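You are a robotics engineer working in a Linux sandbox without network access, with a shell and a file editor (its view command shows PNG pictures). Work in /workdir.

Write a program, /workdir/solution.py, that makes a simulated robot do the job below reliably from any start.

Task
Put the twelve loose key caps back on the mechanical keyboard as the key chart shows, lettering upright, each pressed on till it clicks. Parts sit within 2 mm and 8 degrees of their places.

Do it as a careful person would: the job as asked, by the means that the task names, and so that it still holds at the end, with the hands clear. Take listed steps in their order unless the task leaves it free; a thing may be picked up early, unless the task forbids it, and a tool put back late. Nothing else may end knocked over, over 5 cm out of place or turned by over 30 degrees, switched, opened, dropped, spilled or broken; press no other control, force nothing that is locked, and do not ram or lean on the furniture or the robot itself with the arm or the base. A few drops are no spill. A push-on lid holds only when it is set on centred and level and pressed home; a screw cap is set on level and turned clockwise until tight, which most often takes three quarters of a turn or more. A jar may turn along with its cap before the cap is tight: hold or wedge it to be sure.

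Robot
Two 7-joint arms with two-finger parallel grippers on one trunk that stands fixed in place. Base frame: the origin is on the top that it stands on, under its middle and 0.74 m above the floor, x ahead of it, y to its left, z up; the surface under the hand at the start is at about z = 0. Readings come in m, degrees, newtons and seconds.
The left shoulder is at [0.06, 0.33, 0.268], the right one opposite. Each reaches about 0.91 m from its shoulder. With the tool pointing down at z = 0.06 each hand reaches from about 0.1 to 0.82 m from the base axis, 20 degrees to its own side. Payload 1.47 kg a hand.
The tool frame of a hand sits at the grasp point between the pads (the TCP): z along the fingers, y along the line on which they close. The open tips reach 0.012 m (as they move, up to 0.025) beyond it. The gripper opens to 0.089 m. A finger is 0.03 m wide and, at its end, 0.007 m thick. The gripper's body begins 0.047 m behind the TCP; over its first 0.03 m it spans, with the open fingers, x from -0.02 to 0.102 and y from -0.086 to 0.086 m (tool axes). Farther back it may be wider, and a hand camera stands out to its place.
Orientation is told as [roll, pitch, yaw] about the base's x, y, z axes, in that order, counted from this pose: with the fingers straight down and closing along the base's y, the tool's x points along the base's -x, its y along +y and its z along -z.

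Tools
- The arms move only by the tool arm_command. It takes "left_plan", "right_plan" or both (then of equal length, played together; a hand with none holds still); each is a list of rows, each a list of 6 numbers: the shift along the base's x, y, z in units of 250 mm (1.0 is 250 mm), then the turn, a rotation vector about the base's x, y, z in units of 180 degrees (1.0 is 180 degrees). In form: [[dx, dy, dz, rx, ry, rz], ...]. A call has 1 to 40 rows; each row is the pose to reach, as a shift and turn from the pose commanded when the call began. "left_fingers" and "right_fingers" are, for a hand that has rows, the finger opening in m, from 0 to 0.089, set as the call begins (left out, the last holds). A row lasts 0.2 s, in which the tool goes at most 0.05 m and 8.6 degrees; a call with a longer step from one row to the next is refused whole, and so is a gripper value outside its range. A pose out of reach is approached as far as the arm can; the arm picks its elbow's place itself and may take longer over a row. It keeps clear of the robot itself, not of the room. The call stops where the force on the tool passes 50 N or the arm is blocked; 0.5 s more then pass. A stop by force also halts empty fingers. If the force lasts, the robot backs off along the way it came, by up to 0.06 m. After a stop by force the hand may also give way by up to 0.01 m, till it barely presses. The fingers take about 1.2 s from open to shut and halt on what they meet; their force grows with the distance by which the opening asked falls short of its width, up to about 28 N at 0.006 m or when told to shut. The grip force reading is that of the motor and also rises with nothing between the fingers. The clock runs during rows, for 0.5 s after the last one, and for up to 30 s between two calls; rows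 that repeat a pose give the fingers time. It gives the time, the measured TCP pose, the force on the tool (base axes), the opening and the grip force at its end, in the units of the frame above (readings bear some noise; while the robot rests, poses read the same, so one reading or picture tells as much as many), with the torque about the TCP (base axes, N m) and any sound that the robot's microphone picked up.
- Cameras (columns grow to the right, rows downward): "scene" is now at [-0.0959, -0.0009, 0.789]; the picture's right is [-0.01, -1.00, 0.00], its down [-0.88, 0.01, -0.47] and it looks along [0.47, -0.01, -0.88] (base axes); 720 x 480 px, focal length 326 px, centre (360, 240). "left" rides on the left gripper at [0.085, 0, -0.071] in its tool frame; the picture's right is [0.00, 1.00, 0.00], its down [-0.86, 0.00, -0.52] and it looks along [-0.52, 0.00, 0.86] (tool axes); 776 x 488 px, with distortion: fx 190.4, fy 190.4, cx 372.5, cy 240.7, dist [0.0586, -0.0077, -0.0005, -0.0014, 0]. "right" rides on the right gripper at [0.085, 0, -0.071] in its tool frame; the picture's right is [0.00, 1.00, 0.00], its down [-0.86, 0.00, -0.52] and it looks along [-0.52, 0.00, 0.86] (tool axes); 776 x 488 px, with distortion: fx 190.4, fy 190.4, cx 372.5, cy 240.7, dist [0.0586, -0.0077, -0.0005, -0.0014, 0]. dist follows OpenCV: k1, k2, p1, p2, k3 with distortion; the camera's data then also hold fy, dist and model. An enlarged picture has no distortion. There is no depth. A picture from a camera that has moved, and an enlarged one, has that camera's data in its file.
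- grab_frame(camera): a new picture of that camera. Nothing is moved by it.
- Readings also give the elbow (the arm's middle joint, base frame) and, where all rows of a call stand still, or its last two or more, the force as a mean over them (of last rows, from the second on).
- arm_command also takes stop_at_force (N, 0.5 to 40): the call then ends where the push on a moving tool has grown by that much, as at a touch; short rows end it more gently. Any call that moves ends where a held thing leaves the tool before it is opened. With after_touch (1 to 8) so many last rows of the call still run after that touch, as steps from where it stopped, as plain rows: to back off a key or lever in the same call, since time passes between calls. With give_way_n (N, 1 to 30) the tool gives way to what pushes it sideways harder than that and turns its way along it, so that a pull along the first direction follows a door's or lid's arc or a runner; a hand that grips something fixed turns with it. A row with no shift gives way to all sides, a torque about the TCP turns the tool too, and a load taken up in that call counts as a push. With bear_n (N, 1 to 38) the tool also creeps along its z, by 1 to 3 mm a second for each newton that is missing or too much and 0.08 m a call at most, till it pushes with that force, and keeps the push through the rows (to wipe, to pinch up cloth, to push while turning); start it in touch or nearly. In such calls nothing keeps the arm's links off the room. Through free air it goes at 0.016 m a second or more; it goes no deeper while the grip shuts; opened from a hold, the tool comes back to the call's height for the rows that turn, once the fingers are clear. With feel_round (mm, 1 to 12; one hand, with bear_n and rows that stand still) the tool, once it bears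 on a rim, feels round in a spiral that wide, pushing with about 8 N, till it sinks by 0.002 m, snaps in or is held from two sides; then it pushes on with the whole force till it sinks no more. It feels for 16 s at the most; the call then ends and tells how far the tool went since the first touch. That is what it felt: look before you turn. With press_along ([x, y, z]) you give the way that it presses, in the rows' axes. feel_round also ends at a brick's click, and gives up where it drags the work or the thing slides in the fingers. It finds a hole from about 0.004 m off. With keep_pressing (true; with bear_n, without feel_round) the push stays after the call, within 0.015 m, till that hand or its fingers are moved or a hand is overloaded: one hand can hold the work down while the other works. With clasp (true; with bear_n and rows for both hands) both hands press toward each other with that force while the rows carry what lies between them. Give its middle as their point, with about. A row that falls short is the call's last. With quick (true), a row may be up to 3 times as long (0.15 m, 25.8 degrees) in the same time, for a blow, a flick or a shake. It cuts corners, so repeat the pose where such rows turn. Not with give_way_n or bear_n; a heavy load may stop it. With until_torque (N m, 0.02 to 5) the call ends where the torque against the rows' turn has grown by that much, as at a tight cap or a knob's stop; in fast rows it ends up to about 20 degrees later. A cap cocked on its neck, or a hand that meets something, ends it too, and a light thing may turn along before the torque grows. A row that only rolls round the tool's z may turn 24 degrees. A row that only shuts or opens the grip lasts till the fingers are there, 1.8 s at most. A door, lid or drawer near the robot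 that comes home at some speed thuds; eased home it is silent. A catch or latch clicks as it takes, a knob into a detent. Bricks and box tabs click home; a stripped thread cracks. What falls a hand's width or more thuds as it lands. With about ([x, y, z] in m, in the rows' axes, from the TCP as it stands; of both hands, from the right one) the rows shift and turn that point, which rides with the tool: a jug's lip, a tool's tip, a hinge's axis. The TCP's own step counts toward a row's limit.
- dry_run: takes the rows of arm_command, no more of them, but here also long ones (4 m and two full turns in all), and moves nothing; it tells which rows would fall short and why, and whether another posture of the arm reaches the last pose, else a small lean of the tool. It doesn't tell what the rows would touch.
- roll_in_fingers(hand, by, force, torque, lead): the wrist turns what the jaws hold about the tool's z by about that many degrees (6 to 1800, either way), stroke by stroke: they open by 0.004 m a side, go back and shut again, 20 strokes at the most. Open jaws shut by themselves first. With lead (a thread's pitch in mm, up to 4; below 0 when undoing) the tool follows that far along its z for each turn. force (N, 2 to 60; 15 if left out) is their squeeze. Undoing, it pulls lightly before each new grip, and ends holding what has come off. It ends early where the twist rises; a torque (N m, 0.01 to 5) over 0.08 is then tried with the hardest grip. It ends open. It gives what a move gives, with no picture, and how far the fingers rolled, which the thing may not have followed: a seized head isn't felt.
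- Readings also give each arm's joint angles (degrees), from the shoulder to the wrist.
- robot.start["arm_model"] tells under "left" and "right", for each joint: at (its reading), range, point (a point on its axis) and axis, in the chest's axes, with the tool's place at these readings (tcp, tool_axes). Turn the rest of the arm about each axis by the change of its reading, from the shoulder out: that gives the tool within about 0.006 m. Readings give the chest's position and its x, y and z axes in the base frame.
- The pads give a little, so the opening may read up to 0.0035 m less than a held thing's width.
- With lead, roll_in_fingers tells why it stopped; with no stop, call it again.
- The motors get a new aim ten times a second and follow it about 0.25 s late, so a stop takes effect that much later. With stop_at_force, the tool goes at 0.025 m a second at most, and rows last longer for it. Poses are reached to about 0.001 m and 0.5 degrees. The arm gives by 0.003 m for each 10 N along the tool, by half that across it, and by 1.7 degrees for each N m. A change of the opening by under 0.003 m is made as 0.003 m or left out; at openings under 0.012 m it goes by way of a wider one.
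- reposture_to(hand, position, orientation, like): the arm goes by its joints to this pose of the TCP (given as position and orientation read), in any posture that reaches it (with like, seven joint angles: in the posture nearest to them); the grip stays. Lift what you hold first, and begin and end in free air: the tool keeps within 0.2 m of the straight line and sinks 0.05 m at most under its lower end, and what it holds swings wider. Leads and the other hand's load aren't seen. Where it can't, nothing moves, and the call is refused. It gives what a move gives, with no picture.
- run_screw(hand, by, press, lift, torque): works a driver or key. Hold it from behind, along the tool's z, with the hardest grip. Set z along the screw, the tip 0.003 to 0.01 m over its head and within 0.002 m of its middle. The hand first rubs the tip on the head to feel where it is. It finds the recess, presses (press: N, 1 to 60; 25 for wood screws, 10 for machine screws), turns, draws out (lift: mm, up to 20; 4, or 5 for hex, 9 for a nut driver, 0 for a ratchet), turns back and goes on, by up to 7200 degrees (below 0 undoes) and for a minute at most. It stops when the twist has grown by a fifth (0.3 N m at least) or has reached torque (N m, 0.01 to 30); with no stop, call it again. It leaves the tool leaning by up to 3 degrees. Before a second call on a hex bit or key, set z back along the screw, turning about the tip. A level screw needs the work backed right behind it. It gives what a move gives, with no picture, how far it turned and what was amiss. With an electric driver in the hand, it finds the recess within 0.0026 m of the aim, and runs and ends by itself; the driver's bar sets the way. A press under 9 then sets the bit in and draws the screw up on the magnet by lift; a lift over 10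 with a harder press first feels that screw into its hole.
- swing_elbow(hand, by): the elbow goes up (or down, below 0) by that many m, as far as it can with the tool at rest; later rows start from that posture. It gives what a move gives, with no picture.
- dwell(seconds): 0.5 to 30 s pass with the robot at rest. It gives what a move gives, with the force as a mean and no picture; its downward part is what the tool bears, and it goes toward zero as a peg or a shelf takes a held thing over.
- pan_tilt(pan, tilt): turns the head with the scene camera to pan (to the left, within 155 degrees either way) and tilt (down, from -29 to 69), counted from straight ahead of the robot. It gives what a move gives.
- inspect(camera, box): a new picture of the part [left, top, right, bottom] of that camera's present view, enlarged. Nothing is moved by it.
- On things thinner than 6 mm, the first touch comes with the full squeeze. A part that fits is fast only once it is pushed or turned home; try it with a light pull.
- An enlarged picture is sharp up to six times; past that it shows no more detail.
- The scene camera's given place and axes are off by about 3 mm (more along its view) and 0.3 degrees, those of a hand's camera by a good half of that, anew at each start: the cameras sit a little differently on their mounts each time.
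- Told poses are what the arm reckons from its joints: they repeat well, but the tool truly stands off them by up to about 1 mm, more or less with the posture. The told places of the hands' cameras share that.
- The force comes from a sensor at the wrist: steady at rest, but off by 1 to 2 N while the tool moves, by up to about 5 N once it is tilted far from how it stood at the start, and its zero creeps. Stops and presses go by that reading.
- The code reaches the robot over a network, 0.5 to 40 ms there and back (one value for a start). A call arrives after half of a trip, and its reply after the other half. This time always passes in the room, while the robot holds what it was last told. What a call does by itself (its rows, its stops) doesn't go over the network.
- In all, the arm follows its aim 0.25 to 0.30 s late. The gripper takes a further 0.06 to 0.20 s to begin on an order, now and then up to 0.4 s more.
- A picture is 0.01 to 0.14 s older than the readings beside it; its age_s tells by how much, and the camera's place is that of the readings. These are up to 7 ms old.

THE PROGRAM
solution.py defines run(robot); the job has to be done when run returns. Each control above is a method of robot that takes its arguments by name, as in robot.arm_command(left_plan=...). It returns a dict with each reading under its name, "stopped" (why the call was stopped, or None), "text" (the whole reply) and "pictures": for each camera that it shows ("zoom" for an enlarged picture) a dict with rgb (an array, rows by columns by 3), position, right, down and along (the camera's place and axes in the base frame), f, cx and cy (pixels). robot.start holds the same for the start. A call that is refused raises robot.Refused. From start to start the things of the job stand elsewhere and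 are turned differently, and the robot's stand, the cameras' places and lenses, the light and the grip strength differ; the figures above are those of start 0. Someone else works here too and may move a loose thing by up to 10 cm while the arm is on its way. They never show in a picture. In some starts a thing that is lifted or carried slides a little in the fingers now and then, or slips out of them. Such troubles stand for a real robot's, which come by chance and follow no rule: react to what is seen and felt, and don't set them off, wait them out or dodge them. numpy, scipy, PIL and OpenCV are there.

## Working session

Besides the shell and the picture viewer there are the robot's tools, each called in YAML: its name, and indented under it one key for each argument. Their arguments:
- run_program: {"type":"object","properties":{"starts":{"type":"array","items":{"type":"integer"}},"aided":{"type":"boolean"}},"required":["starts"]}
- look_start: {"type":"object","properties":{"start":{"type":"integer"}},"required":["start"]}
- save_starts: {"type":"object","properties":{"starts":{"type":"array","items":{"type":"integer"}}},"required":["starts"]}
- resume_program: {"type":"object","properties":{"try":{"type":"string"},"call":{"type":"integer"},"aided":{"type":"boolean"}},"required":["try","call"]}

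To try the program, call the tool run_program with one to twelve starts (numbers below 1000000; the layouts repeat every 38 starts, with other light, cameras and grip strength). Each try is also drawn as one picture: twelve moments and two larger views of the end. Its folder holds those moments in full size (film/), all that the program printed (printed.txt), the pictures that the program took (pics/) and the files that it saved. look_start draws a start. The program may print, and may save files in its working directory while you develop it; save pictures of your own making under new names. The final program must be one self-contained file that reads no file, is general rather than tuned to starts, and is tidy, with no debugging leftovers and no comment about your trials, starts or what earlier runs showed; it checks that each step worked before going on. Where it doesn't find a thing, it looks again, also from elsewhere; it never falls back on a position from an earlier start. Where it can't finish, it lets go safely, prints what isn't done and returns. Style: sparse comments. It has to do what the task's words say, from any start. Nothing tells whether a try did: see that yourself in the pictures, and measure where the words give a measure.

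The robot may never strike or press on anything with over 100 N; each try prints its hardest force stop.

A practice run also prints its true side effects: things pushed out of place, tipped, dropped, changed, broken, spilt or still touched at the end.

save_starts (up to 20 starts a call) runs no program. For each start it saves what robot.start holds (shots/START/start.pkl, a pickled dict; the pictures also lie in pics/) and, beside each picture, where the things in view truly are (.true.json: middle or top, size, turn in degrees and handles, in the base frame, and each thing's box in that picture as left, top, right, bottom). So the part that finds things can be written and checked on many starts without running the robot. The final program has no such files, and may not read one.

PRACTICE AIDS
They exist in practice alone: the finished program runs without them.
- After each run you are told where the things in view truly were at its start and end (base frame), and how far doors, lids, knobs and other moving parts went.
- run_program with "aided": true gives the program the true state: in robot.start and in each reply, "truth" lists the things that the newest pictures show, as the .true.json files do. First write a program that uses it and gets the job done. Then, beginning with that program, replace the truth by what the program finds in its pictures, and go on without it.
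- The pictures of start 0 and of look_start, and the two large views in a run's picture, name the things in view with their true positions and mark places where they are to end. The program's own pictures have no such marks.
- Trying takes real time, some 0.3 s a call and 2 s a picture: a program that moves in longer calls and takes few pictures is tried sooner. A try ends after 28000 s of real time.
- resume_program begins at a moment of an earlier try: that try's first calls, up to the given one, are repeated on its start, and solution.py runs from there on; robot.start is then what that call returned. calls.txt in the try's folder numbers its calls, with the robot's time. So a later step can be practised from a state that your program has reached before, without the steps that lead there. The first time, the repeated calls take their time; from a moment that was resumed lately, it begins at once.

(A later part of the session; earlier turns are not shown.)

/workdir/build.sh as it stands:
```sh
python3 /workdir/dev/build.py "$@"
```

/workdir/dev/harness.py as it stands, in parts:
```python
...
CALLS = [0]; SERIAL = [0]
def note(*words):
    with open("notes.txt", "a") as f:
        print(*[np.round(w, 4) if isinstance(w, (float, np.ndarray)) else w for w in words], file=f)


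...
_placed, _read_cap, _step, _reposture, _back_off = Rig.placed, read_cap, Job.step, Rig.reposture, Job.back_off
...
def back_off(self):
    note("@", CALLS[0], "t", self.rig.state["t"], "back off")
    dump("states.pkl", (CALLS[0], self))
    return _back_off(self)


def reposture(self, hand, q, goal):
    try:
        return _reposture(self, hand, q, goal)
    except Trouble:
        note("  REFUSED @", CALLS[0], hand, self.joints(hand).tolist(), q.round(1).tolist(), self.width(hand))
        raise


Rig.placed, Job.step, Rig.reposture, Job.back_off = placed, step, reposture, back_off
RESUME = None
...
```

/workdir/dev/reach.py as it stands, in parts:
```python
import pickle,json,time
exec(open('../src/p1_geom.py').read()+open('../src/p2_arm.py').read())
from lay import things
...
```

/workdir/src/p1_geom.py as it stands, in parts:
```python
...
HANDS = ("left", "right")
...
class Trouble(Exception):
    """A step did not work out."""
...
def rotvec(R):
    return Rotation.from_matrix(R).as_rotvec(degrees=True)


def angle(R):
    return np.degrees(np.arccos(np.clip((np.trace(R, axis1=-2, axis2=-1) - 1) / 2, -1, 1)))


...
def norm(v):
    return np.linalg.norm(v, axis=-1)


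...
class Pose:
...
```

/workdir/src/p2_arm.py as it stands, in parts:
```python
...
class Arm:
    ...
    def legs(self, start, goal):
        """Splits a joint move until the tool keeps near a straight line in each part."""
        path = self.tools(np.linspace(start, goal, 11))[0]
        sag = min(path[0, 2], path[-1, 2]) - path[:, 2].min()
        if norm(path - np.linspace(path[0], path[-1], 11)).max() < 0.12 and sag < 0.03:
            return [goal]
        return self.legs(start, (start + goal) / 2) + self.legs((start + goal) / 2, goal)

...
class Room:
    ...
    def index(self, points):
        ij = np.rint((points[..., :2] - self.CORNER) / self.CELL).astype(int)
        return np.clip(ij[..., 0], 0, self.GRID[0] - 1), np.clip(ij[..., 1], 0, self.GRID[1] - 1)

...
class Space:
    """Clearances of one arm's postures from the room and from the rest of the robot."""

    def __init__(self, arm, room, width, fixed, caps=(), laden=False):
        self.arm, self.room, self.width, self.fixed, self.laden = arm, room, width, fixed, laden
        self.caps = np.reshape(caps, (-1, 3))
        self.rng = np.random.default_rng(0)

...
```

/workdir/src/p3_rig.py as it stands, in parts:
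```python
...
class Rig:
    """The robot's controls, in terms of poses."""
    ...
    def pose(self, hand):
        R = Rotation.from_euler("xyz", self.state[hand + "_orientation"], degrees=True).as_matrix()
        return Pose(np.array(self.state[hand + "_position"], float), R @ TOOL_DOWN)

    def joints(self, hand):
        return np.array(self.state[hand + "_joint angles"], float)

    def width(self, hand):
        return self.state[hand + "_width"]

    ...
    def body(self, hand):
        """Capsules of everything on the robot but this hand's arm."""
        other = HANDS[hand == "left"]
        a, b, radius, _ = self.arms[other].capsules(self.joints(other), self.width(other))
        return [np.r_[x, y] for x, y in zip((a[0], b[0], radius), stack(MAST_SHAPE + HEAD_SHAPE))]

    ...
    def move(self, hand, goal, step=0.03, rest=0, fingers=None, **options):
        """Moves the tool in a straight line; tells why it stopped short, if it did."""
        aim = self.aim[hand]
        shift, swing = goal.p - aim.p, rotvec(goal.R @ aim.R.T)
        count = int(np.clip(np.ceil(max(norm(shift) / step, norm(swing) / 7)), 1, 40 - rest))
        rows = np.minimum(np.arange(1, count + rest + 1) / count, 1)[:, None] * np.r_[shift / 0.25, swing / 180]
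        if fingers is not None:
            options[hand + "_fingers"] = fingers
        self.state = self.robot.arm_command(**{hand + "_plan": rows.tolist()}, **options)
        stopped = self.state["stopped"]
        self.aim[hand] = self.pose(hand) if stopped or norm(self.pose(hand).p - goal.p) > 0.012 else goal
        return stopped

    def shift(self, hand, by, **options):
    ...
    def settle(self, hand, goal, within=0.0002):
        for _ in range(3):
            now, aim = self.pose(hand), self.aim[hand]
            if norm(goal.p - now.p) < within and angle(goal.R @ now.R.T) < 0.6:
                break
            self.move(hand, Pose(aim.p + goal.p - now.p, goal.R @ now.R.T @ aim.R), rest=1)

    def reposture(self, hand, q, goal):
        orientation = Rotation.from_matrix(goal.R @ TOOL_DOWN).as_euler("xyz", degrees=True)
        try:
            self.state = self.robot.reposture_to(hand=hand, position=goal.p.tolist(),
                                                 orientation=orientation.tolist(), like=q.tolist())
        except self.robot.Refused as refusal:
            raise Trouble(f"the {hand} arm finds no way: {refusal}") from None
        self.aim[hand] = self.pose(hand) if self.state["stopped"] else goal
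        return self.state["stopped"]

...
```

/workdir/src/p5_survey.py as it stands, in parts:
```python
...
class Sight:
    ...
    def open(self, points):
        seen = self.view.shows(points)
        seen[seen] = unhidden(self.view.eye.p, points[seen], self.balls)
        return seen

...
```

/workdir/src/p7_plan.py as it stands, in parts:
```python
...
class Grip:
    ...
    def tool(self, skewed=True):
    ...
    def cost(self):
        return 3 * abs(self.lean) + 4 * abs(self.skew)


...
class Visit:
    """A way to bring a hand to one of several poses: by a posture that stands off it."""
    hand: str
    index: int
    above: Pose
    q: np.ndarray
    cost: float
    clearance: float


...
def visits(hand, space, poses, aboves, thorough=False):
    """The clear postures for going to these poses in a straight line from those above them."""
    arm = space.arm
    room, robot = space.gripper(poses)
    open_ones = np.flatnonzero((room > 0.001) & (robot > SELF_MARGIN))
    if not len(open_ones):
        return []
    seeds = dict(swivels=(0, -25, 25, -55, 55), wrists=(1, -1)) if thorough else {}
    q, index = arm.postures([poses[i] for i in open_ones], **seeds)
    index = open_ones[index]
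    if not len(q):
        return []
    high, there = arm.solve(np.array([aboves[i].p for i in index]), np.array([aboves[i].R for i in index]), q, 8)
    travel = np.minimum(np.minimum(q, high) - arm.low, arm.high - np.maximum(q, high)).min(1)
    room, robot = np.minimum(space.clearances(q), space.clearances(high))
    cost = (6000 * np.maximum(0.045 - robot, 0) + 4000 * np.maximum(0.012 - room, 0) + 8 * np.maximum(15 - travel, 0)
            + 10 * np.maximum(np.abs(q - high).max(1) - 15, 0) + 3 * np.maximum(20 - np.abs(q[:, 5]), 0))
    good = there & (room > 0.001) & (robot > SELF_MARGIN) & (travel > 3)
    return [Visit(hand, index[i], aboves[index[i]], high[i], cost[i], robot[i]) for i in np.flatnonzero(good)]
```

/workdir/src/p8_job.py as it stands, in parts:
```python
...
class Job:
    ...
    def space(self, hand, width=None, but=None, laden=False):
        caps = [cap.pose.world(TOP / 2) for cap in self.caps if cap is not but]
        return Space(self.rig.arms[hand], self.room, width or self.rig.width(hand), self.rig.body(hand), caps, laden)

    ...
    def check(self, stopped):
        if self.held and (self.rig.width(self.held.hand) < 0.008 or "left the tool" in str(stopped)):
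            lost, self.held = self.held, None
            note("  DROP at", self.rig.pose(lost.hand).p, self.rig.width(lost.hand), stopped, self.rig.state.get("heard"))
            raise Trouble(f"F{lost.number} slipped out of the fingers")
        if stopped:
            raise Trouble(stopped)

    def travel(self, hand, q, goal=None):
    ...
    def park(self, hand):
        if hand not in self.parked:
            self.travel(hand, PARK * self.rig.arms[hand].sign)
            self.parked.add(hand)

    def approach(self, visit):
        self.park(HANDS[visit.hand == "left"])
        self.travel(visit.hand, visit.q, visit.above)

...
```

```bash
cd /workdir; cat src/p8_job.py
```

```text
# ---------------------------------------------------------------- the job

NUDGES = np.array([(0, 0, 0), (1.4, 0, 0), (-1.4, 0, 0), (0, 1.4, 0), (0, -1.4, 0), (2.6, 0, 0), (-2.6, 0, 0)]) / 1000
ON_STEM = 0.0036  # a cap that stays higher than this over its seat has missed the stem


class Job:
    def __init__(self, robot):
        self.rig, self.room = Rig(robot), Room()
        self.caps, self.seated, self.failures = [], set(), Counter()
        self.tints, self.calibration = {}, dict.fromkeys(HANDS, 0.0)
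        self.rows = {}  # the keyboard's pose as each hand last saw it
        self.parked = set()
        self.held = None

    # -- moving about

    def space(self, hand, width=None, but=None, laden=False):
        caps = [cap.pose.world(TOP / 2) for cap in self.caps if cap is not but]
        return Space(self.rig.arms[hand], self.room, width or self.rig.width(hand), self.rig.body(hand), caps, laden)

    def holds(self, hand):
        return self.held is not None and self.held.hand == hand

    def check(self, stopped):
        if self.held and (self.rig.width(self.held.hand) < 0.008 or "left the tool" in str(stopped)):
            lost, self.held = self.held, None
            note("  DROP at", self.rig.pose(lost.hand).p, self.rig.width(lost.hand), stopped, self.rig.state.get("heard"))
            raise Trouble(f"F{lost.number} slipped out of the fingers")
        if stopped:
            raise Trouble(stopped)

    def travel(self, hand, q, goal=None):
        rig, arm = self.rig, self.rig.arms[hand]
        route = self.space(hand, laden=self.holds(hand)).route(rig.joints(hand), q)
        if route is None:
            raise Trouble(f"no clear way for the {hand} arm")
        self.parked.discard(hand)
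        legs = [leg for a, b in zip([rig.joints(hand)] + route, route) for leg in arm.legs(a, b)]
        for leg in legs:
            self.check(rig.reposture(hand, leg, goal if goal and leg is legs[-1] else arm.tool(leg)))
        note("  travel", hand, len(route), len(legs), "off", np.abs(rig.joints(hand) - q).max().round(1), "t", rig.state["t"])

    def park(self, hand):
        if hand not in self.parked:
            self.travel(hand, PARK * self.rig.arms[hand].sign)
            self.parked.add(hand)

    def approach(self, visit):
        self.park(HANDS[visit.hand == "left"])
        self.travel(visit.hand, visit.q, visit.above)

    def nearest(self, options):
        return min(options, key=lambda visit: visit.cost + effort(self.rig.joints(visit.hand), visit.q))

    def back_off(self):
        """Lifts the working hand clear; only a cap that is known to be held goes with it."""
        rig = self.rig
        for hand in set(HANDS) - self.parked:
            if not self.holds(hand) and 0.005 < rig.width(hand) < RELEASE - 0.003:
                rig.grip(hand, RELEASE)
            tool = rig.pose(hand)
            if tool.p[2] < 0.11:
                rig.move(hand, standing_off(tool), step=0.008, stop_at_force=6)
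            if not self.holds(hand):
                rig.grip(hand, OPEN)

    # -- looking round

    def sight(self, name):
        view = self.rig.look(name)
        if name not in self.tints:
            self.tints[name] = desk_tint(view)
        return Sight(view, self.tints[name], self.rig.balls())

    def calibrate(self, hand):
        rig = self.rig
        if self.calibration[hand] < 0.95:
            tool, width = rig.pose(hand), rig.width(hand)
            error, share = camera_error(rig.look_at(hand, tool.world(finger_outline(width)[0])), tool, width)
            if share > max(self.calibration[hand], 0.6):
                rig.mounts[hand].p += error @ tool.R
                self.calibration[hand] = share
                note("  mount", hand, rig.mounts[hand].p * 1000, share)

    def begin(self):
        rig = self.rig
        rig.turn_head(0, 62)
        measure_desk(self.room, [self.sight("scene")])
        for hand in HANDS:
            self.check(rig.shift(hand, UP * max(0.36 - rig.pose(hand).p[2], 0), rest=4, fingers=OPEN))
        for hand in HANDS:
            self.park(hand)
            self.calibrate(hand)

    def survey(self):
        room = self.room
        for hand in HANDS:
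            self.park(hand)
        sights = {name: self.sight(name) for name in ("scene",) + HANDS}
        everywhere = list(sights.values())
        measure_desk(room, everywhere)
        score, keyboard, _ = find_keyboard([sight.view for sight in everywhere], [0.3, 0], 0.8)
        if score < 0.6:
            raise Trouble("the keyboard is not in view")
        room.keyboard, self.rows = keyboard, dict.fromkeys(HANDS, keyboard)
        chart = find_chart(room, everywhere)
        map_clutter(room, everywhere)
        self.caps = []
        self.read_spots(sights)
        note("survey", score, room.keyboard.p, room.keyboard.yaw, chart, sorted((c.number or 0, round(float(c.score), 2)) for c in self.caps))

    def read_spots(self, sights):
        """Adds the caps that these sights show, reading each in an enlarged picture."""
        spots = {name: sight.spots(self.room) for name, sight in sights.items()}
        fresh = []
        for point in np.concatenate(list(spots.values())):
            near = grid(span(0.006, 0.003), span(0.006, 0.003)) + point
            known = any(norm(cap.pose.p[:2] - point[:2]) < 0.016 for cap in self.caps + fresh)
            if not known and not any(sight.bare(near) for sight in sights.values()):
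                fresh.append(Cap(Pose.flat(*point[:2], 0)))
        self.caps += fresh
        for name, sight in sights.items():
            views = []
            for cap in fresh:
                middle = cap.pose.world(TOP)
                if cap.score > 0.93 or not len(spots[name]) or norm(spots[name] - middle).min() > 0.016:
                    continue
                if sight.view.grain(middle) > 0.0052:
                    continue
                around = grid(span(0.016, 0.016), span(0.016, 0.016)) + middle
                views = [view for view in views if view.shows(around).all()] + views
                if not views or not views[0].shows(around).all():
                    views.insert(0, self.rig.look_at(name, around))
                self.take_reading(cap, read_cap(views[0], Pose.flat(*middle[:2], 0), 0.008))

    def take_reading(self, cap, reading):
        if reading and reading.score + min(reading.lead, 0.04) > cap.score:
            cap.pose, cap.number, cap.score = reading.pose, reading.number, reading.score + min(reading.lead, 0.04)

    # -- choosing what to do

    def neighbours(self, number):
        """The sides on which a seated cap stands right next to this one's slot."""
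        return [side for side in (-1, 1) if number + side in self.seated and (number + side - 1) // 4 == (number - 1) // 4]

    def leaves_gap(self, number):
        return not self.neighbours(number) and any((other - 1) // 4 == (number - 1) // 4 for other in self.seated)

    def square_grips(self, number):
        """Grips for seating; the wide pads keep off a seated neighbour."""
        return [Grip(side, offset=-0.005 * sum(self.neighbours(number))) for side in (0, 180)]

    def picks(self, hand, cap, grips, thorough=False):
        poses = [cap.pose * grip.tool() for grip in grips]
        space = self.space(hand, max(grip.opening for grip in grips), but=cap)
        return visits(hand, space, poses, [standing_off(pose) for pose in poses], thorough)

    def seats(self, hand, number, tools, thorough=False):
        """Visits to a cap's slot for these poses of the tool in the cap's axes."""
        poses = [slot_pose(self.rows[hand], number) * tool for tool in tools]
        return visits(hand, self.space(hand, RELEASE), [pose.shifted(UP * 0.012) for pose in poses],
                      [pose.shifted(UP * STAND_OFF) for pose in poses], thorough)

    def direct_plans(self, hand, cap):
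        """(cost, cap, grip, visit) for taking this cap straight to its slot."""
        grips, start = self.square_grips(cap.number), self.rig.joints(hand)
        picks = self.picks(hand, cap, grips)
        seats = self.seats(hand, cap.number, [grip.tool() for grip in grips]) if picks else []
        return [(pick.cost + seat.cost + effort(pick.q, seat.q) + 0.5 * effort(start, pick.q)
                 + 120 * (hand in self.parked), cap, grips[pick.index], pick)
                for pick in picks for seat in seats if pick.index == seat.index]

    def choose(self):
        """The next cap, its grip and the visit that picks it up."""
        rig = self.rig
        ranks = {cap: self.failures[cap.number] + 2.5 * self.leaves_gap(cap.number) for cap in self.caps
                 if cap.number and cap.number not in self.seated and self.failures[cap.number] < 10}
        if not ranks:
            return None
        caps = [cap for cap, rank in ranks.items() if rank == min(ranks.values())]
        plans = [plan for cap in caps for hand in HANDS for plan in self.direct_plans(hand, cap)]
        if plans and min(plan[0] for plan in plans) < 700:
            return min(plans, key=lambda plan: plan[0])[1:]
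        cap = caps[0]
        for thorough, grips in enumerate(OTHER_GRIPS):
            plans = [(visit.cost + grips[visit.index].cost + 0.3 * effort(rig.joints(hand), visit.q), cap,
                      grips[visit.index], visit) for hand in HANDS for visit in self.picks(hand, cap, grips, thorough)]
            if plans and (thorough or min(plan[0] for plan in plans) < 200):
                return min(plans, key=lambda plan: plan[0])[1:]
        self.failures[cap.number] += 4
        raise Trouble(f"no hand reaches F{cap.number}")

    # -- picking up and putting down

    def examine(self, hand, cap):
        """Reads the cap from just above it; false if it is not the one that was expected."""
        view = self.rig.look_at(hand, cap.pose.world(TOP))
        reading = read_cap(view, cap.pose, 0.009)
        note("  examine", reading and f"{reading.number} {reading.score:.3f} {reading.lead:.3f} "
             f"{((reading.pose.p - cap.pose.p) * 1000).round(1)} {wrap(reading.pose.yaw - cap.pose.yaw):.1f}")
        if reading is None or reading.score < 0.88 or reading.lead < 0.02:
            self.caps.remove(cap)
            self.read_spots({hand: self.sight(hand)})
            return False
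        expected = reading.number == cap.number and abs(wrap(reading.pose.yaw - cap.pose.yaw)) < 10
        cap.pose, cap.number, cap.score = reading.pose, reading.number, 1.0
        return expected

    def pick(self, cap, grip, visit):
        rig, hand = self.rig, visit.hand
        if abs(rig.width(hand) - grip.opening) > 0.002:
            rig.grip(hand, grip.opening)
        self.approach(visit)
        self.calibrate(hand)
        if not self.examine(hand, cap):
            return
        at = cap.pose * grip.tool()
        near = at.shifted(-0.012 * at.R[:, 2])
        self.check(rig.move(hand, near, step=0.012))
        rig.settle(hand, near, 0.0005)
        self.check(rig.shift(hand, at.p - near.p, step=0.004, stop_at_force=6))
        rig.settle(hand, at, 0.0005)
        rig.grip(hand, 0)
        note("  gripped", rig.width(hand), rig.state[hand + "_grasp_force"], ((rig.pose(hand).p - at.p) * 1000).round(1))
        pose = self.look_in_hand(Hold(hand, cap.number, rig.pose(hand).inverse() * (cap.pose * Pose.flat(0, 0, grip.skew))))
        if not 0.012 < rig.width(hand) < 0.0195 or pose is None:
            raise Trouble(f"F{cap.number} is not between the fingers")
        self.caps.remove(cap)
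        self.held = Hold(hand, cap.number, pose)
        self.check(rig.move(hand, at.shifted(UP * 0.01), step=0.005))
        self.check(rig.move(hand, standing_off(at).shifted(UP * 0.01), step=0.015))

    def look_in_hand(self, hold):
        """How the cap sits in the fingers, by its legend; None if that doesn't show."""
        tool = self.rig.pose(hold.hand)
        guess = tool * hold.pose
        view = self.rig.look_at(hold.hand, guess.world(TOP))
        reading = read_cap(view, guess, 0.007)
        note("  in hand", *([reading.number, round(reading.score, 3), "p", (tool.local(reading.pose.p) * 1000).round(1),
             "r", rotvec(tool.R.T @ reading.pose.R @ hold.pose.R.T).round(1)[2]] if reading else []), "w", self.rig.width(hold.hand))
        if reading is None or reading.score < 0.8 or reading.number != hold.number:
            return None
        return tool.inverse() * reading.pose

    def still_held(self):
        """Whether the cap sits in the fingers as it did when it was gripped."""
        before, now = self.held.pose, self.look_in_hand(self.held)
        return now is not None and norm(now.p - before.p) < 0.0008 and angle(now.R @ before.R.T) < 3

    def put_down(self):
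        rig, hold, hand = self.rig, self.held, self.held.hand
        visit, pose = self.resting_place(hold)
        self.approach(visit)
        at = pose * hold.pose.inverse()
        self.check(rig.move(hand, at.shifted(UP * 0.012), step=0.012))
        rig.move(hand, at.shifted(-UP * 0.001), step=0.0012, stop_at_force=3)
        note("  put down", pose.p, pose.yaw, ((rig.pose(hand).p - at.p) * 1000).round(1), bool(rig.state["stopped"]))
        rig.grip(hand, OPEN)
        self.held = None
        self.caps.append(Cap(pose, hold.number))
        self.check(rig.move(hand, standing_off(at).shifted(UP * 0.005), step=0.01))

    def resting_place(self, hold):
        """A free place on the desk from which the held cap can go straight to its slot."""
        rig, room, hand = self.rig, self.room, hold.hand
        points = room.cells()[::6, ::6].reshape(-1, 3)
        others = [other.pose.p for other in self.caps]
        free = room.on_desk(points, 0.08) & (room.to_things(points) > 0.05) & (norm(points) > 0.15)
        free &= np.all([norm(points - other) > 0.05 for other in others], 0)
        free &= np.all([norm(points - arm.shoulder * [1, 1, 0]) > 0.2 for arm in rig.arms.values()], 0)
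        points = points[free]
        slot = slot_pose(room.keyboard, hold.number).p
        points = points[np.argsort(norm(points - rig.pose(hand).p) + 0.7 * norm(points - slot))]
        tools = [grip.tool() for grip in self.square_grips(hold.number)]
        seats = {taker: self.seats(taker, hold.number, tools) for taker in HANDS}
        for batch in np.array_split(points[:160], 20):
            places = [Pose.flat(*point[:2], yaw) for point in batch[::2] for yaw in range(0, 360, 30)]
            poses = [place * hold.pose.inverse() for place in places]
            puts = visits(hand, self.space(hand, OPEN), poses, [standing_off(pose) for pose in poses], hold.pose.R[2, 2] > -0.9)
            onward = np.full(len(places), np.inf)
            for taker in HANDS:
                poses = [place * tool for place in places for tool in tools]
                for pick in visits(taker, self.space(taker, OPEN), poses, [standing_off(pose) for pose in poses]):
                    for seat in seats[taker]:
                        if seat.index == pick.index % 2:
                            cost = pick.cost + seat.cost + 0.5 * effort(pick.q, seat.q) + 100 * (taker != hand)
                            onward[pick.index // 2] = min(onward[pick.index // 2], cost)
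            costs = [put.cost + effort(rig.joints(hand), put.q) + onward[put.index] for put in puts]
            if costs and np.isfinite(min(costs)):
                put = puts[np.argmin(costs)]
                return put, places[put.index]
        raise Trouble("no free place to put a cap down")

    # -- seating

    def look_at_row(self, hand, number):
        rig = self.rig
        for _ in range(3):
            stem = slot_pose(self.rows[hand], number).p
            below = np.r_[rig.camera(hand).eye.p[:2], SLIDER_Z]
            view = rig.look_at(hand, [stem + 0.2 * (stem - below), below + 0.3 * (below - stem)])
            fit = fit_row(view, self.rows[hand], set(NUMBERS) - self.seated)
            if fit is None or number not in fit[1]:
                break
            note("  row", sorted(map(int, fit[1])), ((slot_pose(fit[0], number).p - stem) * 1000).round(1), round(fit[0].p[2] * 1000, 1), round(fit[0].yaw, 2))
            self.rows[hand] = fit[0]
            if norm(slot_pose(fit[0], number).p - stem) < 0.0015:
                return
        raise Trouble(f"the stem for F{number} is not where it was")

    def carry(self):
        """Takes the held cap to its slot, or to where it can be gripped better."""
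        hold = self.held
        square = abs(hold.pose.R[1, 1]) > 0.99 and hold.pose.R[2, 2] < -0.99
        seats = self.seats(hold.hand, hold.number, [hold.pose.inverse()]) if square else []
        if seats:
            self.approach(self.nearest(seats))
            if self.seat():
                return
            self.failures[hold.number] += 1
        self.put_down()

    def push(self, hand, home, probe, most):
        """Presses down in small steps till it clicks; gives whether it did, and the height left over home."""
        rig = self.rig
        start = home.shifted(UP * 0.009)
        self.check(rig.shift(hand, start.p - rig.pose(hand).p, step=0.004, stop_at_force=5))
        rig.settle(hand, start, 0.0003)
        zero, clicked, trace = rig.force(hand), False, []
        for _ in range(24):
            force, off = rig.force(hand) - zero, rig.pose(hand).p - home.p
            trace.append(f"{off[2] * 1000:.1f}:{force[2]:.0f}")
            if clicked or force[2] > (probe if off[2] > ON_STEM else most) or off[2] < -0.004:
                break
            aside = 0.0001 * force if force[2] > 2 else -0.6 * off
            stopped = rig.shift(hand, np.r_[aside[:2], -0.0015], step=0.001, rest=1)
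            clicked = "snap" in str(rig.state.get("heard"))
            if stopped:
                break
        note("  push", clicked, " ".join(trace), "xy", (off * 1000)[:2].round(1), "F", force.round(1), rig.width(hand))
        rig.move(hand, rig.pose(hand), step=0.003)
        return clicked, off[2]

    def seat(self):
        """Sets the held cap on its stem; false if it is still in the hand."""
        rig, hold, hand = self.rig, self.held, self.held.hand
        offset = hold.pose.inverse().p[0]
        rubbed = sum(side * offset > -0.004 for side in self.neighbours(hold.number))
        for nudge in NUDGES:
            self.look_at_row(hand, hold.number)
            slot = slot_pose(self.rows[hand], hold.number)
            home = slot.shifted(slot.R @ nudge) * hold.pose.inverse()
            self.check(rig.move(hand, home.shifted(UP * 0.02), step=0.012))
            rig.settle(hand, home.shifted(UP * 0.02), 0.0005)
            steady = self.still_held()
            note("  seat", hold.number, "nb", self.neighbours(hold.number), "rubbed", rubbed, "nudge", nudge[:2] * 1000, steady)
            clicked, height = self.push(hand, home, 7 + 9 * rubbed, 30) if steady else (False, np.inf)
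            if clicked or -0.004 < height < ON_STEM:
                rig.grip(hand, RELEASE)
                self.held = None
                self.check(rig.move(hand, home.shifted(UP * STAND_OFF), step=0.01))
                if not clicked:
                    self.press_home(hand, hold.number)
                self.seated.add(hold.number)
                self.confirm(hand, hold.number)
                return True
            self.check(rig.move(hand, home.shifted(UP * STAND_OFF), step=0.006, stop_at_force=5))
            if not steady:
                break
        return False

    def on_slot(self, hand, number):
        slot = slot_pose(self.rows[hand], number)
        reading = read_cap(self.rig.look_at(hand, slot.world(TOP)), slot, 0.004)
        note("  on slot", reading and f"{reading.number} {reading.score:.3f} {(slot.local(reading.pose.p) * 1000).round(1)} {wrap(reading.pose.yaw - slot.yaw):.1f}")
        return (reading is not None and reading.number == number and norm(reading.pose.p - slot.p) < 0.003
                and abs(wrap(reading.pose.yaw - slot.yaw)) < 8)

    def confirm(self, hand, number):
        if not self.on_slot(hand, number):
            self.seated.discard(number)
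            raise Trouble(f"F{number} is not on its stem")

    def press_home(self, hand, number):
        """Presses a cap that stands on its stem with an edge of the shut fingertips."""
        rig = self.rig
        self.confirm(hand, number)
        turns = [turn("z", side) @ TOOL_DOWN @ turn("y", lean) for side in (0, 180) for lean in (10, -10)]
        tools = [Pose(TOP - R @ [-0.0145 * np.sign(R[2, 0]), 0, TIP - 0.0007], R) for R in turns]
        options = self.seats(hand, number, tools)
        if not options:
            raise Trouble(f"F{number} is out of the fingertips' reach")
        visit = self.nearest(options)
        rig.grip(hand, 0)
        self.approach(visit)
        clicked, height = self.push(hand, slot_pose(self.rows[hand], number) * tools[visit.index], 12, 41)
        self.check(rig.move(hand, visit.above, step=0.01))
        rig.grip(hand, RELEASE)
        if not clicked and height > 0.001:
            raise Trouble(f"F{number} does not click")

    # -- the whole job

    def step(self):
        if self.held:
            return self.carry()
        plan = self.choose()
        if plan is None:
            raise Trouble("caps are missing")
        cap, grip, visit = plan
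        note(f"F{cap.number}", cap.pose.p, round(cap.pose.yaw), grip, visit.hand, visit.q.round(), round(visit.cost), visit.clearance)
        self.pick(cap, grip, visit)

    def run(self):
        self.begin()
        stale, troubles = True, 0
        for _ in range(100):
            if len(self.seated) == len(NUMBERS) or troubles > 5:
                break
            try:
                if stale:
                    self.back_off()
                    self.survey()
                    stale = False
                self.step()
            except Trouble as trouble:
                print(trouble)
                stale, troubles = True, troubles + 1
        self.back_off()
        for hand in HANDS:
            self.park(hand)
        print("seated", len(self.seated), "missing", sorted(set(NUMBERS) - self.seated), "troubles", troubles)


def run(robot):
    Job(robot).run()
```

```bash
cd /workdir; cat dev/build.py dev/at.py dev/mont.py; ls runs; ls runs/019_start5 | head -30; cat runs/019_start5/printed.txt | head -30; cat dev/r2.py
```

```text
# build.py [exp=file] [resume=RUN:CALL] [final]
import sys,glob,re,pickle,zlib,base64,ast
a=dict(x.split('=') if '=' in x else (x,1) for x in sys.argv[1:])
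s=''.join(open(p).read() for p in sorted(glob.glob('/workdir/src/p?_*.py')))
if 'final' in a:
    t=ast.parse(s); L=s.split('\n')
    for n in ast.walk(t):
        if isinstance(n,ast.Expr) and isinstance(n.value,ast.Call) and getattr(n.value.func,'id','')=='note':
            for i in range(n.lineno-1,n.end_lineno): L[i]=None
    s='\n'.join(l for l in L if l is not None)
else:
    s=s.replace('print(trouble)','print("TROUBLE", str(trouble)[:80]); note("TROUBLE", trouble)')
    s+=open('/workdir/dev/harness.py').read()
    if 'exp' in a: s+='\n\n'+open('/workdir/dev/'+a['exp']).read()
    if 'resume' in a:
        run,call=a['resume'].split(':'); f=open(glob.glob(f'/workdir/runs/{run}/states.pkl')[0],'rb'); got=None
        try:
            while True:
                z=pickle.load(f)
                if pickle.loads(zlib.decompress(z))[0]==int(call): got=z
        except EOFError: pass
        s=s.replace('RESUME = None',f'RESUME = {base64.b64encode(got)!r}')
ast.parse(s); open('/workdir/solution.py','w').write(s); print(s.count('\n'),'lines')
# pictures taken near a robot time: at.py run t0 t1
import sys,glob,re,cv2,os
sys.path.insert(0,'/workdir/dev')
from mont import mont
def pics(run):
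    d=glob.glob(f'/workdir/runs/{run}')[0]
    calls=[l.split() for l in open(d+'/calls.txt') if l[0].isdigit()]
    calls=[c for c in calls if c[3] in ('inspect','grab_frame')]
    files=[f for f in sorted(glob.glob(d+'/pics/*.png'),key=lambda f:int(os.path.basename(f).split('_')[0])) if not os.path.basename(f).startswith('000')]
    return calls,files
if __name__=='__main__':
    ims=[]
    for a in sys.argv[1:]:
        run,t0,t1=a.split(':')
        calls,files=pics(run)
        k=len(files)-len(calls)
        for c,f in zip(calls,files[k:]):
            if float(t0)<=float(c[1])<=float(t1):
                print(c[:2],os.path.basename(f)); im=cv2.imread(f); cv2.putText(im,os.path.basename(f)[:-4],(5,20),0,.7,(0,255,255),2); ims.append(im)
    cv2.imwrite('/tmp/a.png',mont(ims,2 if len(ims)<=4 else 3,None if len(ims)<=4 else (582,366)))
import sys, cv2, numpy as np
def mont(ims, cols, size=None):
    if size: ims=[cv2.resize(i,size,interpolation=cv2.INTER_AREA) for i in ims]
    h=max(i.shape[0] for i in ims); w=max(i.shape[1] for i in ims)
    rows=(len(ims)+cols-1)//cols
    out=np.zeros((rows*h,cols*w,3),np.uint8)
    for k,i in enumerate(ims):
        if i.ndim==2: i=cv2.cvtColor(i,cv2.COLOR_GRAY2BGR)
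        out[k//cols*h:k//cols*h+i.shape[0],k%cols*w:k%cols*w+i.shape[1]]=i
    return out
003_start8
004_start0
005_start0
006_start0
007_start0
008_start0
009_start26
010_start13
011_start37
012_start37
013_start0
013_start21
013_start3
014_start11
014_start12
014_start17
014_start22
014_start26
014_start27
014_start30
014_start33
014_start34
014_start35
014_start5
014_start8
015_start37
016_start37
017_start37
018_start17
018_start29
018_start33
018_start37
019_start33
019_start34
019_start5
019_start8
020_start5
021_start5
022_start5
023_start5
calls.txt
film
film.png
notes.txt
pics
printed.txt
reads.pkl
solution.py
states.pkl
views.pkl
TROUBLE F2 is not between the fingers
TROUBLE the right arm finds no way: it found no way there; nothing moved
TROUBLE the right arm finds no way: it found no way there; nothing moved
TROUBLE the right arm finds no way: it found no way there; nothing moved
TROUBLE the right arm finds no way: it found no way there; nothing moved
TROUBLE the right arm finds no way: it found no way there; nothing moved
Traceback (most recent call last):
  File "solution.py", line 1607, in run
    (experiment if "experiment" in globals() else Job.run)(job)
    ~~~~~~~~~~~~~~~~~~~~~~~~~~~~~~~~~~~~~~~~~~~~~~~~~~~~~~^^^^^
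  File "solution.py", line 1488, in run
    self.park(hand)
    ~~~~~~~~~^^^^^^
  File "solution.py", line 1102, in park
    self.travel(hand, PARK * self.rig.arms[hand].sign)
    ~~~~~~~~~~~^^^^^^^^^^^^^^^^^^^^^^^^^^^^^^^^^^^^^^^
  File "solution.py", line 1097, in travel
    self.check(rig.reposture(hand, leg, goal if goal and leg is legs[-1] else arm.tool(leg)))
               ~~~~~~~~~~~~~^^^^^^^^^^^^^^^^^^^^^^^^^^^^^^^^^^^^^^^^^^^^^^^^^^^^^^^^^^^^^^^^
  File "solution.py", line 1589, in reposture
    return _reposture(self, hand, q, goal)
  File "solution.py", line 555, in reposture
    raise Trouble(f"the {hand} arm finds no way: {refusal}") from None
<run_path>.Trouble: the right arm finds no way: it found no way there; nothing moved
exec(open('/workdir/dev/load.py').read())
def pairs(job,h,q,w):
    arm=job.rig.arms[h]; m,r,l=arm.balls(q,w); m=m[0]; a,b,t,part=arm.capsules(q,w); out=[]
    D=capsule_distance(m,a[0],b[0],t)-r[:,None]
    for i in range(8):
        for j in range(i-1):
            out.append((round(float(D[l==i][:,part==j].min()),3),i,j))
    F=capsule_distance(m,*job.rig.body(h))-r[:,None]
    for i in range(2,8): out.append((round(float(F[l==i].min()),3),i,'fixed'))
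    return [o for o in sorted(out,key=lambda o:o[0]) if o[2]=='fixed' or o[1]-o[2]>2][:5]
if __name__=='__main__':
    job=[s for s in records('019_start5','states') if s[0]==265][0][1]
    print('blocked',pairs(job,'left',np.array([20,9,43,159,153,-39,-1.]),.034))
    print('before',pairs(job,'left',np.array([25,4,37,157,160,-43,-10.]),.034))
    print('ok',pairs(job,'right',np.array([70,-33,0,176,0,37,61.]),.03))
    print('ok',pairs(job,'right',np.array([6,53,45,128,151,-75,33.]),.03))
    print('ok',pairs(job,'right',np.array([49,-3,17,151,-156,-27,-75.]),.03))
    print('ok',pairs(job,'left',np.array([36,30.5,-48.5,142.8,8.6,81.5,157.9]),.03))
```

```bash
cd /workdir; for r in 020 021 022 023; do echo == $r; cut -c1-700 runs/${r}_start5/printed.txt | head -12; done; cat dev/x1.py; grep -n "F2\|F[0-9]* \[" runs/019_start5/notes.txt | cut -c1-220
```

```text
== 020
1 NO [   1.  -13.   -7.  154. -103.  -13.   73.] -> [ 22. -18.  -5. 129. -56.  44.  41.]
0.75 NO [   1.  -13.   -7.  154. -103.  -13.   73.] -> [ 17. -17.  -6. 135. -68.  30.  49.]
0.5 ok [   1.  -13.   -7.  154. -103.  -13.   73.] -> [ 11. -16.  -6. 141. -79.  15.  57.] got [-2.  0.  1. -0. -0. -0.  0.] 1.1 None
1 ok [ 10. -16.  -5. 141. -80.  15.  58.] -> [ 22. -18.  -5. 129. -56.  44.  41.] got [-2.  0.  1. -0.  0. -0. -0.] 1.4 None
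t: 399.7
left_position: [0.3208, 0.3295, 0.5741]
left_orientation: [-0.2, 0.1, -179.9]
left_force: [0.4, 0.1, -0.3]
left_ft_torque: [-0.02, 0.05, -0.01]
left_width: 0.0301
left_grasp_force: 0.0
left_joint angles: [-0.9, -20.2, 0.7, 75.3, 0.1, 124.8, -0.1]
== 021
Traceback (most recent call last):
  File "solution.py", line 1612, in run
    (experiment if "experiment" in globals() else Job.run)(job)
    ~~~~~~~~~~~~~~~~~~~~~~~~~~~~~~~~~~~~~~~~~~~~~~~~~~~~~~^^^^^
  File "solution.py", line 1616, in experiment
    try: job.step()
         ~~~~~~~~^^
  File "solution.py", line 1582, in step
== 022
F2 is not between the fingers
== 023
F2 is not between the fingers
left hand would fall short: row 1 (row 1: the arm would meet the robot's body; short by 0.007 m and 0.0 degrees; no clear posture reaches the last pose from here; it does with the tool turned by [0.0, 14.0, 6.0] degrees about the base axes)
['t: 304.4', "left hand out of reach, approached as far as the arm can: row 1 (row 1: the arm would meet the robot's body; short by 0.007 m and 0.0 degrees)", "left joints allow a turn about the tool's z of: [0.0, 0.0]", 'head pan, tilt: [0.0, 61.9]']
def experiment(job):
    try: job.step()
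    except Trouble as e: print(e)
    r=job.rig.robot.dry_run(left_plan=[[0,.02,-.05,0,0,0]]); print(r['text'][:900])
    job.rig.shift('left',np.array([0,.005,-.012])); print([l for l in job.rig.state['text'].split('\n') if not l.startswith(('left_','right_','chest'))])
8:F7 [ 0.3234 -0.0412  0.    ] -109 Grip(side=0, lean=0, skew=0, offset=-0.0) right [ 16.   2.  32. 145.  -2.  34. -22.] 12 0.1222
19:  push True 9.1:0 8.0:0 6.9:0 4.8:0 3.8:0 1.6:0 1.1:2 0.8:5 -0.2:6 xy [0.2 0.3] F [-0.1 -2.5  6.3] 0.016
22:F12 [ 0.2815 -0.1164  0.    ] -141 Grip(side=0, lean=0, skew=0, offset=-0.0) right [ 16. -15.  31. 161.  14.  33.  -5.] 27 0.0767
32:  push True 9.8:0 7.6:1 6.4:0 5.5:0 3.5:0 2.6:0 0.9:1 -0.4:5 xy [-0.3 -0.8] F [-1.  -3.8  4.6] 0.016
35:F1 [0.2361 0.3531 0.    ] -172 Grip(side=0, lean=0, skew=0, offset=-0.0) right [76. 61.  0. 50.  0. 70. 67.] 0 0.0605
46:  push True 9.7:0 7.4:0 6.6:0 4.4:0 3.6:-0 2.1:-0 2.1:5 1.7:5 1.7:8 1.7:11 -0.3:9 xy [ 0.2 -0.6] F [-0.7 -3.6  9. ] 0.016
49:F11 [ 0.1444 -0.2837  0.    ] -145 Grip(side=180, lean=54, skew=15, offset=0) right [  6.  53.  45. 128. 151. -75.  33.] 145 0.0216
59:F11 [ 0.32 -0.19  0.  ] -90 Grip(side=0, lean=0, skew=0, offset=-0.005) right [ 29. -16.   0. 163.   0.  33. -61.] 0 0.0935
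69:  push True 9.6:0 7.2:0 6.3:0 4.2:0 3.0:-0 1.6:0 1.5:2 0.3:5 xy [-0.3  0.1] F [-2.1 -1.9  5.3] 0.016
72:F10 [0.3304 0.1561 0.    ] 169 Grip(side=180, lean=0, skew=0, offset=-0.005) right [ 34.  32.  30. 106. -20.  48. -96.] 19 0.1741
82:  push True 9.1:0 6.9:0 5.7:0 4.6:0 2.5:1 1.7:1 0.5:4 xy [-0.2  0.1] F [-0.8 -0.4  3.5] 0.016
85:F6 [0.404  0.3008 0.    ] 43 Grip(side=270, lean=-12, skew=0, offset=0) left [  3. -11.  -1. 162.  22.  22. 114.] 34 0.0996
95:F6 [0.38 0.32 0.  ] -30 Grip(side=0, lean=0, skew=0, offset=-0.005) left [  1. -12.   0. 160.   0.  32. 151.] 0 0.104
106:  push True 9.0:0 7.8:0 5.6:0 4.5:0 3.6:0 1.8:1 0.9:4 xy [0.1 0.2] F [-0.3  1.6  3.7] 0.016
109:F2 [0.1689 0.2897 0.    ] 165 Grip(side=90, lean=24, skew=15, offset=0) left [ 18.   5.  44. 156. 160. -44.  -9.] 120 0.0254
114:TROUBLE F2 is not between the fingers
119:F2 [ 0.1689  0.2897 -0.    ] 165 Grip(side=0, lean=-12, skew=0, offset=0) right [56. 43. 25. 86. -6. 53. 94.] 71 0.0333
128:F2 [0.26 0.29 0.  ] 120 Grip(side=0, lean=0, skew=0, offset=0.005) right [ 53.  50.  29.  75. -25.  61. 146.] 0 0.098
140:  push True 9.1:0 7.7:0 6.5:-0 4.1:0 3.3:0 2.2:0 1.9:3 -0.3:3 xy [ 0.2 -0.5] F [ 1.  -1.5  2.9] 0.016
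143:F3 [ 0.2646 -0.2572  0.    ] -90 Grip(side=0, lean=12, skew=0, offset=0) right [   8.   -3.  -12.  153. -159.  -33.   67.] 0 0.0983
```

```bash
cd /workdir; python3 - <<'E'
import re
p='src/p3_rig.py'; s=open(p).read()
s=s.replace('''        stopped = self.state["stopped"]
        self.aim[hand] = self.pose(hand) if stopped or norm(self.pose(hand).p - goal.p) > 0.012 else goal
        return stopped
''','''        stopped, missed = self.state["stopped"], norm(self.pose(hand).p - goal.p)
        if not stopped and missed > (0.002 if "out of reach" in self.state["text"] else 0.015):
            stopped = f"the {hand} hand falls short"
        self.aim[hand] = self.pose(hand) if stopped else goal
        return stopped

    def reaches(self, hand, goal):
        aim = self.aim[hand]
        row = np.r_[(goal.p - aim.p) / 0.25, rotvec(goal.R @ aim.R.T) / 180]
        return "would fall short" not in self.robot.dry_run(**{hand + "_plan": [row.tolist()]})["text"]
''')
s=s.replace('''        for _ in range(3):
            now, aim = self.pose(hand), self.aim[hand]
            if norm(goal.p - now.p) < within and angle(goal.R @ now.R.T) < 0.6:
                break
            self.move(hand, Pose(aim.p + goal.p - now.p, goal.R @ now.R.T @ aim.R), rest=1)
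''','''        """Takes out what is left of the tool's error after a move."""
        for _ in range(3):
            now, aim = self.pose(hand), self.aim[hand]
            if norm(goal.p - now.p) < within and angle(goal.R @ now.R.T) < 0.6:
                break
            corrected = Pose(aim.p + goal.p - now.p, goal.R @ now.R.T @ aim.R)
            if norm(corrected.p - goal.p) > 0.004:
                return f"the {hand} hand does not get there"
            if stopped := self.move(hand, corrected, rest=1):
                return stopped
        return None
''')
s=s.replace('''    def reposture(self, hand, q, goal):
        orientation''','''    def reposture(self, hand, q, goal=None, splits=3):
        """Moves the arm by its joints, in halves where the whole move is refused."""
        goal = goal or self.arms[hand].tool(q)
        orientation''')
s=s.replace('''        except self.robot.Refused as refusal:
            raise Trouble(f"the {hand} arm finds no way: {refusal}") from None
''','''        except self.robot.Refused:
            if not splits:
                return f"the {hand} arm finds no way"
            return (self.reposture(hand, (self.joints(hand) + q) / 2, None, splits - 1)
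                    or self.reposture(hand, q, goal, splits - 1))
''')
open(p,'w').write(s)

p='src/p8_job.py'; s=open(p).read()
s=s.replace('''self.check(rig.reposture(hand, leg, goal if goal and leg is legs[-1] else arm.tool(leg)))''','''self.check(rig.reposture(hand, leg, goal if leg is legs[-1] else None))''')
s=s.replace('''        self.parked = set()
''','''        self.parked, self.barred = set(), {hand: [] for hand in HANDS}
''')
s=s.replace('''        return Space(self.rig.arms[hand], self.room, width or self.rig.width(hand), self.rig.body(hand), caps, laden)
''','''        return Space(self.rig.arms[hand], self.room, width or self.rig.width(hand), self.rig.body(hand), caps, laden,
                     self.barred[hand])
''')
s=s.replace('''    def approach(self, visit):
        self.park(HANDS[visit.hand == "left"])
        self.travel(visit.hand, visit.q, visit.above)
''','''    def approach(self, visit, goal):
        """Brings the hand over the goal; a posture that does not lead on to it is not tried again."""
        hand = visit.hand
        self.park(HANDS[hand == "left"])
        self.barred[hand].append(visit.q)
        self.travel(hand, visit.q, visit.above)
        if not self.rig.reaches(hand, goal):
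            raise Trouble(f"the {hand} hand cannot go on from there")
        self.barred[hand].pop()
''')
s=s.replace("self.approach(visit)","self.approach(visit)")
s=s.replace('''    def approach(self, visit, goal):''','''    def approach(self, visit):''').replace("self.rig.reaches(hand, goal)","self.rig.reaches(hand, visit.goal)").replace("over the goal;","over its goal;")
s=re.sub(r'(\n +)rig\.settle\((.*)\)\n',r'\1self.check(rig.settle(\2))\n',s)
s=s.replace("troubles > 5","troubles > 8")
s=s.replace('''        self.back_off()
        for hand in HANDS:
            self.park(hand)
        print(''','''        self.back_off()
        for hand in HANDS:
            try:
                self.park(hand)
            except Trouble as trouble:
                print(trouble)
        print(''')
open(p,'w').write(s)

p='src/p2_arm.py'; s=open(p).read()
s=s.replace('''caps=(), laden=False):''','''caps=(), laden=False, barred=()):''')
s=s.replace('''        self.caps = np.reshape(caps, (-1, 3))
''','''        self.caps, self.barred = np.reshape(caps, (-1, 3)), np.reshape(barred, (-1, 7))
''')
open(p,'w').write(s)

p='src/p7_plan.py'; s=open(p).read()
s=s.replace('''    above: Pose
    q:''','''    goal: Pose
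    above: Pose
    q:''')
s=s.replace('''    good = there''','''    cost += 300 * (np.abs(high[:, None] - space.barred).max(2) < 20).sum(1)
    good = there''')
s=s.replace('''[Visit(hand, index[i], aboves[index[i]], high[i], cost[i], robot[i]) for i in np.flatnonzero(good)]''','''[Visit(hand, index[i], poses[index[i]], aboves[index[i]], high[i], cost[i], robot[i])
            for i in np.flatnonzero(good)]''')
open(p,'w').write(s)

p='dev/harness.py'; s=open(p).read()
s=s[:s.index('def reposture(self, hand, q, goal):')]+'''def reposture(self, hand, q, goal=None, splits=3):
    if splits < 3:
        note("  SPLIT @", CALLS[0], splits, hand, self.joints(hand).round().tolist(), q.round().tolist())
    return _reposture(self, hand, q, goal, splits)


'''+s[s.index('Rig.placed, Job.step, Rig.reposture, Job.back_off = placed'):]
open(p,'w').write(s)
E
grep -n "settle" src/p8_job.py; sh build.sh
```

```text
230:        self.check(rig.settle(hand, near, 0.0005))
232:        self.check(rig.settle(hand, at, 0.0005))
338:        self.check(rig.settle(hand, start, 0.0003))
364:            self.check(rig.settle(hand, home.shifted(UP * 0.02), 0.0005))
1641 lines
```

run_program:
  starts: [5,34,8]
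  aided: true

```text
start 5: the program ran to its end; ended at 174 s after 179 calls; force stops 0; side effects: key cap is still touched; picture: runs/024_start5/film.png
truly, at the start (base frame, m): key cap middle [0.168, 0.29, 0.006], turned 165.0 degrees; key cap middle [0.263, -0.256, 0.006], turned -90.0 degrees; key cap middle [0.02, -0.227, 0.006], turned 100.0 degrees; key cap middle [0.031, -0.087, 0.006], turned -98.0 degrees; key cap middle [0.403, 0.301, 0.006], turned 43.0 degrees; key cap middle [0.322, -0.04, 0.006], turned -109.0 degrees; key cap middle [-0.009, 0.245, 0.006], turned 7.0 degrees; key cap middle [0.04, 0.255, 0.006], turned 96.0 degrees; key cap middle [0.329, 0.157, 0.006], turned 169.0 degrees; key cap middle [0.143, -0.282, 0.006], turned -145.0 degrees; key cap middle [0.28, -0.115, 0.006], turned -141.0 degrees; key chart middle [0.44, 0.042, 0.089], turned -88.0 degrees; mechanical keyboard middle [0.18, 0.05, 0.018], turned -90.0 degrees; colour ink cartridge middle [0.221, 0.749, 0.11], turned -90.0 degrees; inkjet printer middle [0.24, 0.76, 0.063], turned -90.0 degrees
truly, at the end (base frame, m): key cap middle [0.235, 0.176, 0.03], turned -90.0 degrees; key cap middle [0.168, 0.29, 0.006], turned 165.0 degrees; key cap middle [0.263, -0.256, 0.006], turned -90.0 degrees; key cap middle [0.02, -0.227, 0.006], turned 100.0 degrees; key cap middle [0.031, -0.087, 0.006], turned -98.0 degrees; key cap middle [0.403, 0.301, 0.006], turned 43.0 degrees; key cap middle [0.235, 0.052, 0.03], turned -90.0 degrees; key cap middle [-0.009, 0.245, 0.006], turned 7.0 degrees; key cap middle [0.04, 0.255, 0.006], turned 96.0 degrees; key cap middle [0.329, 0.157, 0.006], turned 169.0 degrees; key cap middle [0.225, -0.182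, 0.104], turned -139.0 degrees; key cap middle [0.235, -0.052, 0.03], turned -89.0 degrees; mechanical keyboard middle [0.18, 0.05, 0.018], turned -90.0 degrees; key chart middle [0.44, 0.042, 0.089], turned -88.0 degrees
TROUBLE F7 is not between the fingers
TROUBLE the right hand falls short
TROUBLE no clear way for the right arm
TROUBLE no clear way for the right arm
TROUBLE no clear way for the right arm
TROUBLE no clear way for the right arm
TROUBLE no clear way for the right arm
TROUBLE no clear way for the right arm
TROUBLE no clear way for the right arm
TROUBLE no clear way for the right arm
seated 3 missing [2, 3, 4, 5, 6, 8, 9, 10, 11] troubles 9

start 34: the program ran to its end; ended at 540 s after 560 calls; force stops 0; side effects: none; picture: runs/024_start34/film.png
truly, at the start (base frame, m): key cap middle [0.158, 0.17, 0.006], turned 42.0 degrees; key cap middle [0.087, 0.076, 0.006], turned 1.0 degrees; key cap middle [0.187, -0.448, 0.006], turned -89.0 degrees; key cap middle [0.222, -0.486, 0.006], turned 3.0 degrees; key cap middle [0.048, -0.402, 0.006], turned -92.0 degrees; key cap middle [0.304, 0.166, 0.006], turned 64.0 degrees; key cap middle [0.269, -0.417, 0.006], turned -20.0 degrees; key cap middle [0.092, -0.071, 0.006], turned 29.0 degrees; key cap middle [0.245, 0.114, 0.006], turned 90.0 degrees; key cap middle [0.331, 0.055, 0.006], turned 145.0 degrees; key cap middle [0.313, -0.507, 0.006], turned -120.0 degrees; key cap middle [0.351, -0.23, 0.006], turned 130.0 degrees; key chart middle [0.474, -0.165, 0.089], turned -89.0 degrees; mechanical keyboard middle [0.23, -0.15, 0.018], turned -90.0 degrees
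truly, at the end (base frame, m): key cap middle [0.284, -0.024, 0.03], turned -90.0 degrees; key cap middle [0.284, -0.043, 0.03], turned -90.0 degrees; key cap middle [0.284, -0.062, 0.03], turned -90.0 degrees; key cap middle [0.284, -0.081, 0.03], turned -90.0 degrees; key cap middle [0.048, -0.402, 0.006], turned -92.0 degrees; key cap middle [0.284, -0.129, 0.03], turned -90.0 degrees; key cap middle [0.284, -0.148, 0.03], turned -90.0 degrees; key cap middle [0.284, -0.167, 0.03], turned -90.0 degrees; key cap middle [0.284, -0.195, 0.03], turned -90.0 degrees; key cap middle [0.284, -0.215, 0.03], turned -90.0 degrees; key cap middle [0.284, -0.234, 0.03], turned -90.0 degrees; key cap middle [0.284, -0.253, 0.03], turned -89.0 degrees
TROUBLE no hand reaches F5
TROUBLE no hand reaches F5
TROUBLE no hand reaches F5
TROUBLE caps are missing
TROUBLE caps are missing
TROUBLE caps are missing
TROUBLE caps are missing
TROUBLE caps are missing
TROUBLE caps are missing
seated 11 missing [5] troubles 9

start 8: the program ran to its end; ended at 553 s after 576 calls; force stops 0; side effects: none; picture: runs/024_start8/film.png
truly, at the start (base frame, m): key cap middle [0.183, 0.305, 0.006], turned -109.0 degrees; key cap middle [0.332, 0.27, 0.006], turned 52.0 degrees; key cap middle [0.193, -0.316, 0.006], turned -157.0 degrees; key cap middle [0.139, -0.171, 0.006], turned 129.0 degrees; key cap middle [-0.041, -0.064, 0.006], turned 140.0 degrees; key cap middle [0.287, 0.431, 0.006], turned 146.0 degrees; key cap middle [0.161, -0.215, 0.006], turned -128.0 degrees; key cap middle [0.016, 0.084, 0.006], turned -118.0 degrees; key cap middle [0.186, 0.373, 0.006], turned 71.0 degrees; key cap middle [0.342, 0.209, 0.006], turned 105.0 degrees;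 key cap middle [0.295, -0.194, 0.006], turned -160.0 degrees; key cap middle [0.319, -0.261, 0.006], turned 166.0 degrees; key chart middle [0.457, 0.126, 0.089], turned -91.0 degrees; mechanical keyboard middle [0.23, 0.05, 0.018], turned -90.0 degrees
truly, at the end (base frame, m): key cap middle [0.285, 0.177, 0.03], turned -89.0 degrees; key cap middle [0.285, 0.158, 0.03], turned -89.0 degrees; key cap middle [0.285, 0.139, 0.03], turned -89.0 degrees; key cap middle [0.285, 0.12, 0.03], turned -90.0 degrees; key cap middle [-0.041, -0.064, 0.006], turned 140.0 degrees; key cap middle [0.285, 0.072, 0.03], turned -90.0 degrees; key cap middle [0.285, 0.053, 0.03], turned -90.0 degrees; key cap middle [0.016, 0.084, 0.006], turned -118.0 degrees; key cap middle [0.285, 0.006, 0.03], turned -90.0 degrees; key cap middle [0.285, -0.013, 0.03], turned -90.0 degrees; key cap middle [0.285, -0.032, 0.03], turned -90.0 degrees; key cap middle [0.285, -0.052, 0.03], turned -90.0 degrees
TROUBLE F11 slipped out of the fingers
TROUBLE the left hand cannot go on from there
TROUBLE the right arm finds no way
TROUBLE no clear way for the left arm
TROUBLE no clear way for the left arm
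TROUBLE no clear way for the right arm
TROUBLE no clear way for the right arm
TROUBLE no clear way for the right arm
TROUBLE no clear way for the right arm
seated 10 missing [5, 8] troubles 9
```

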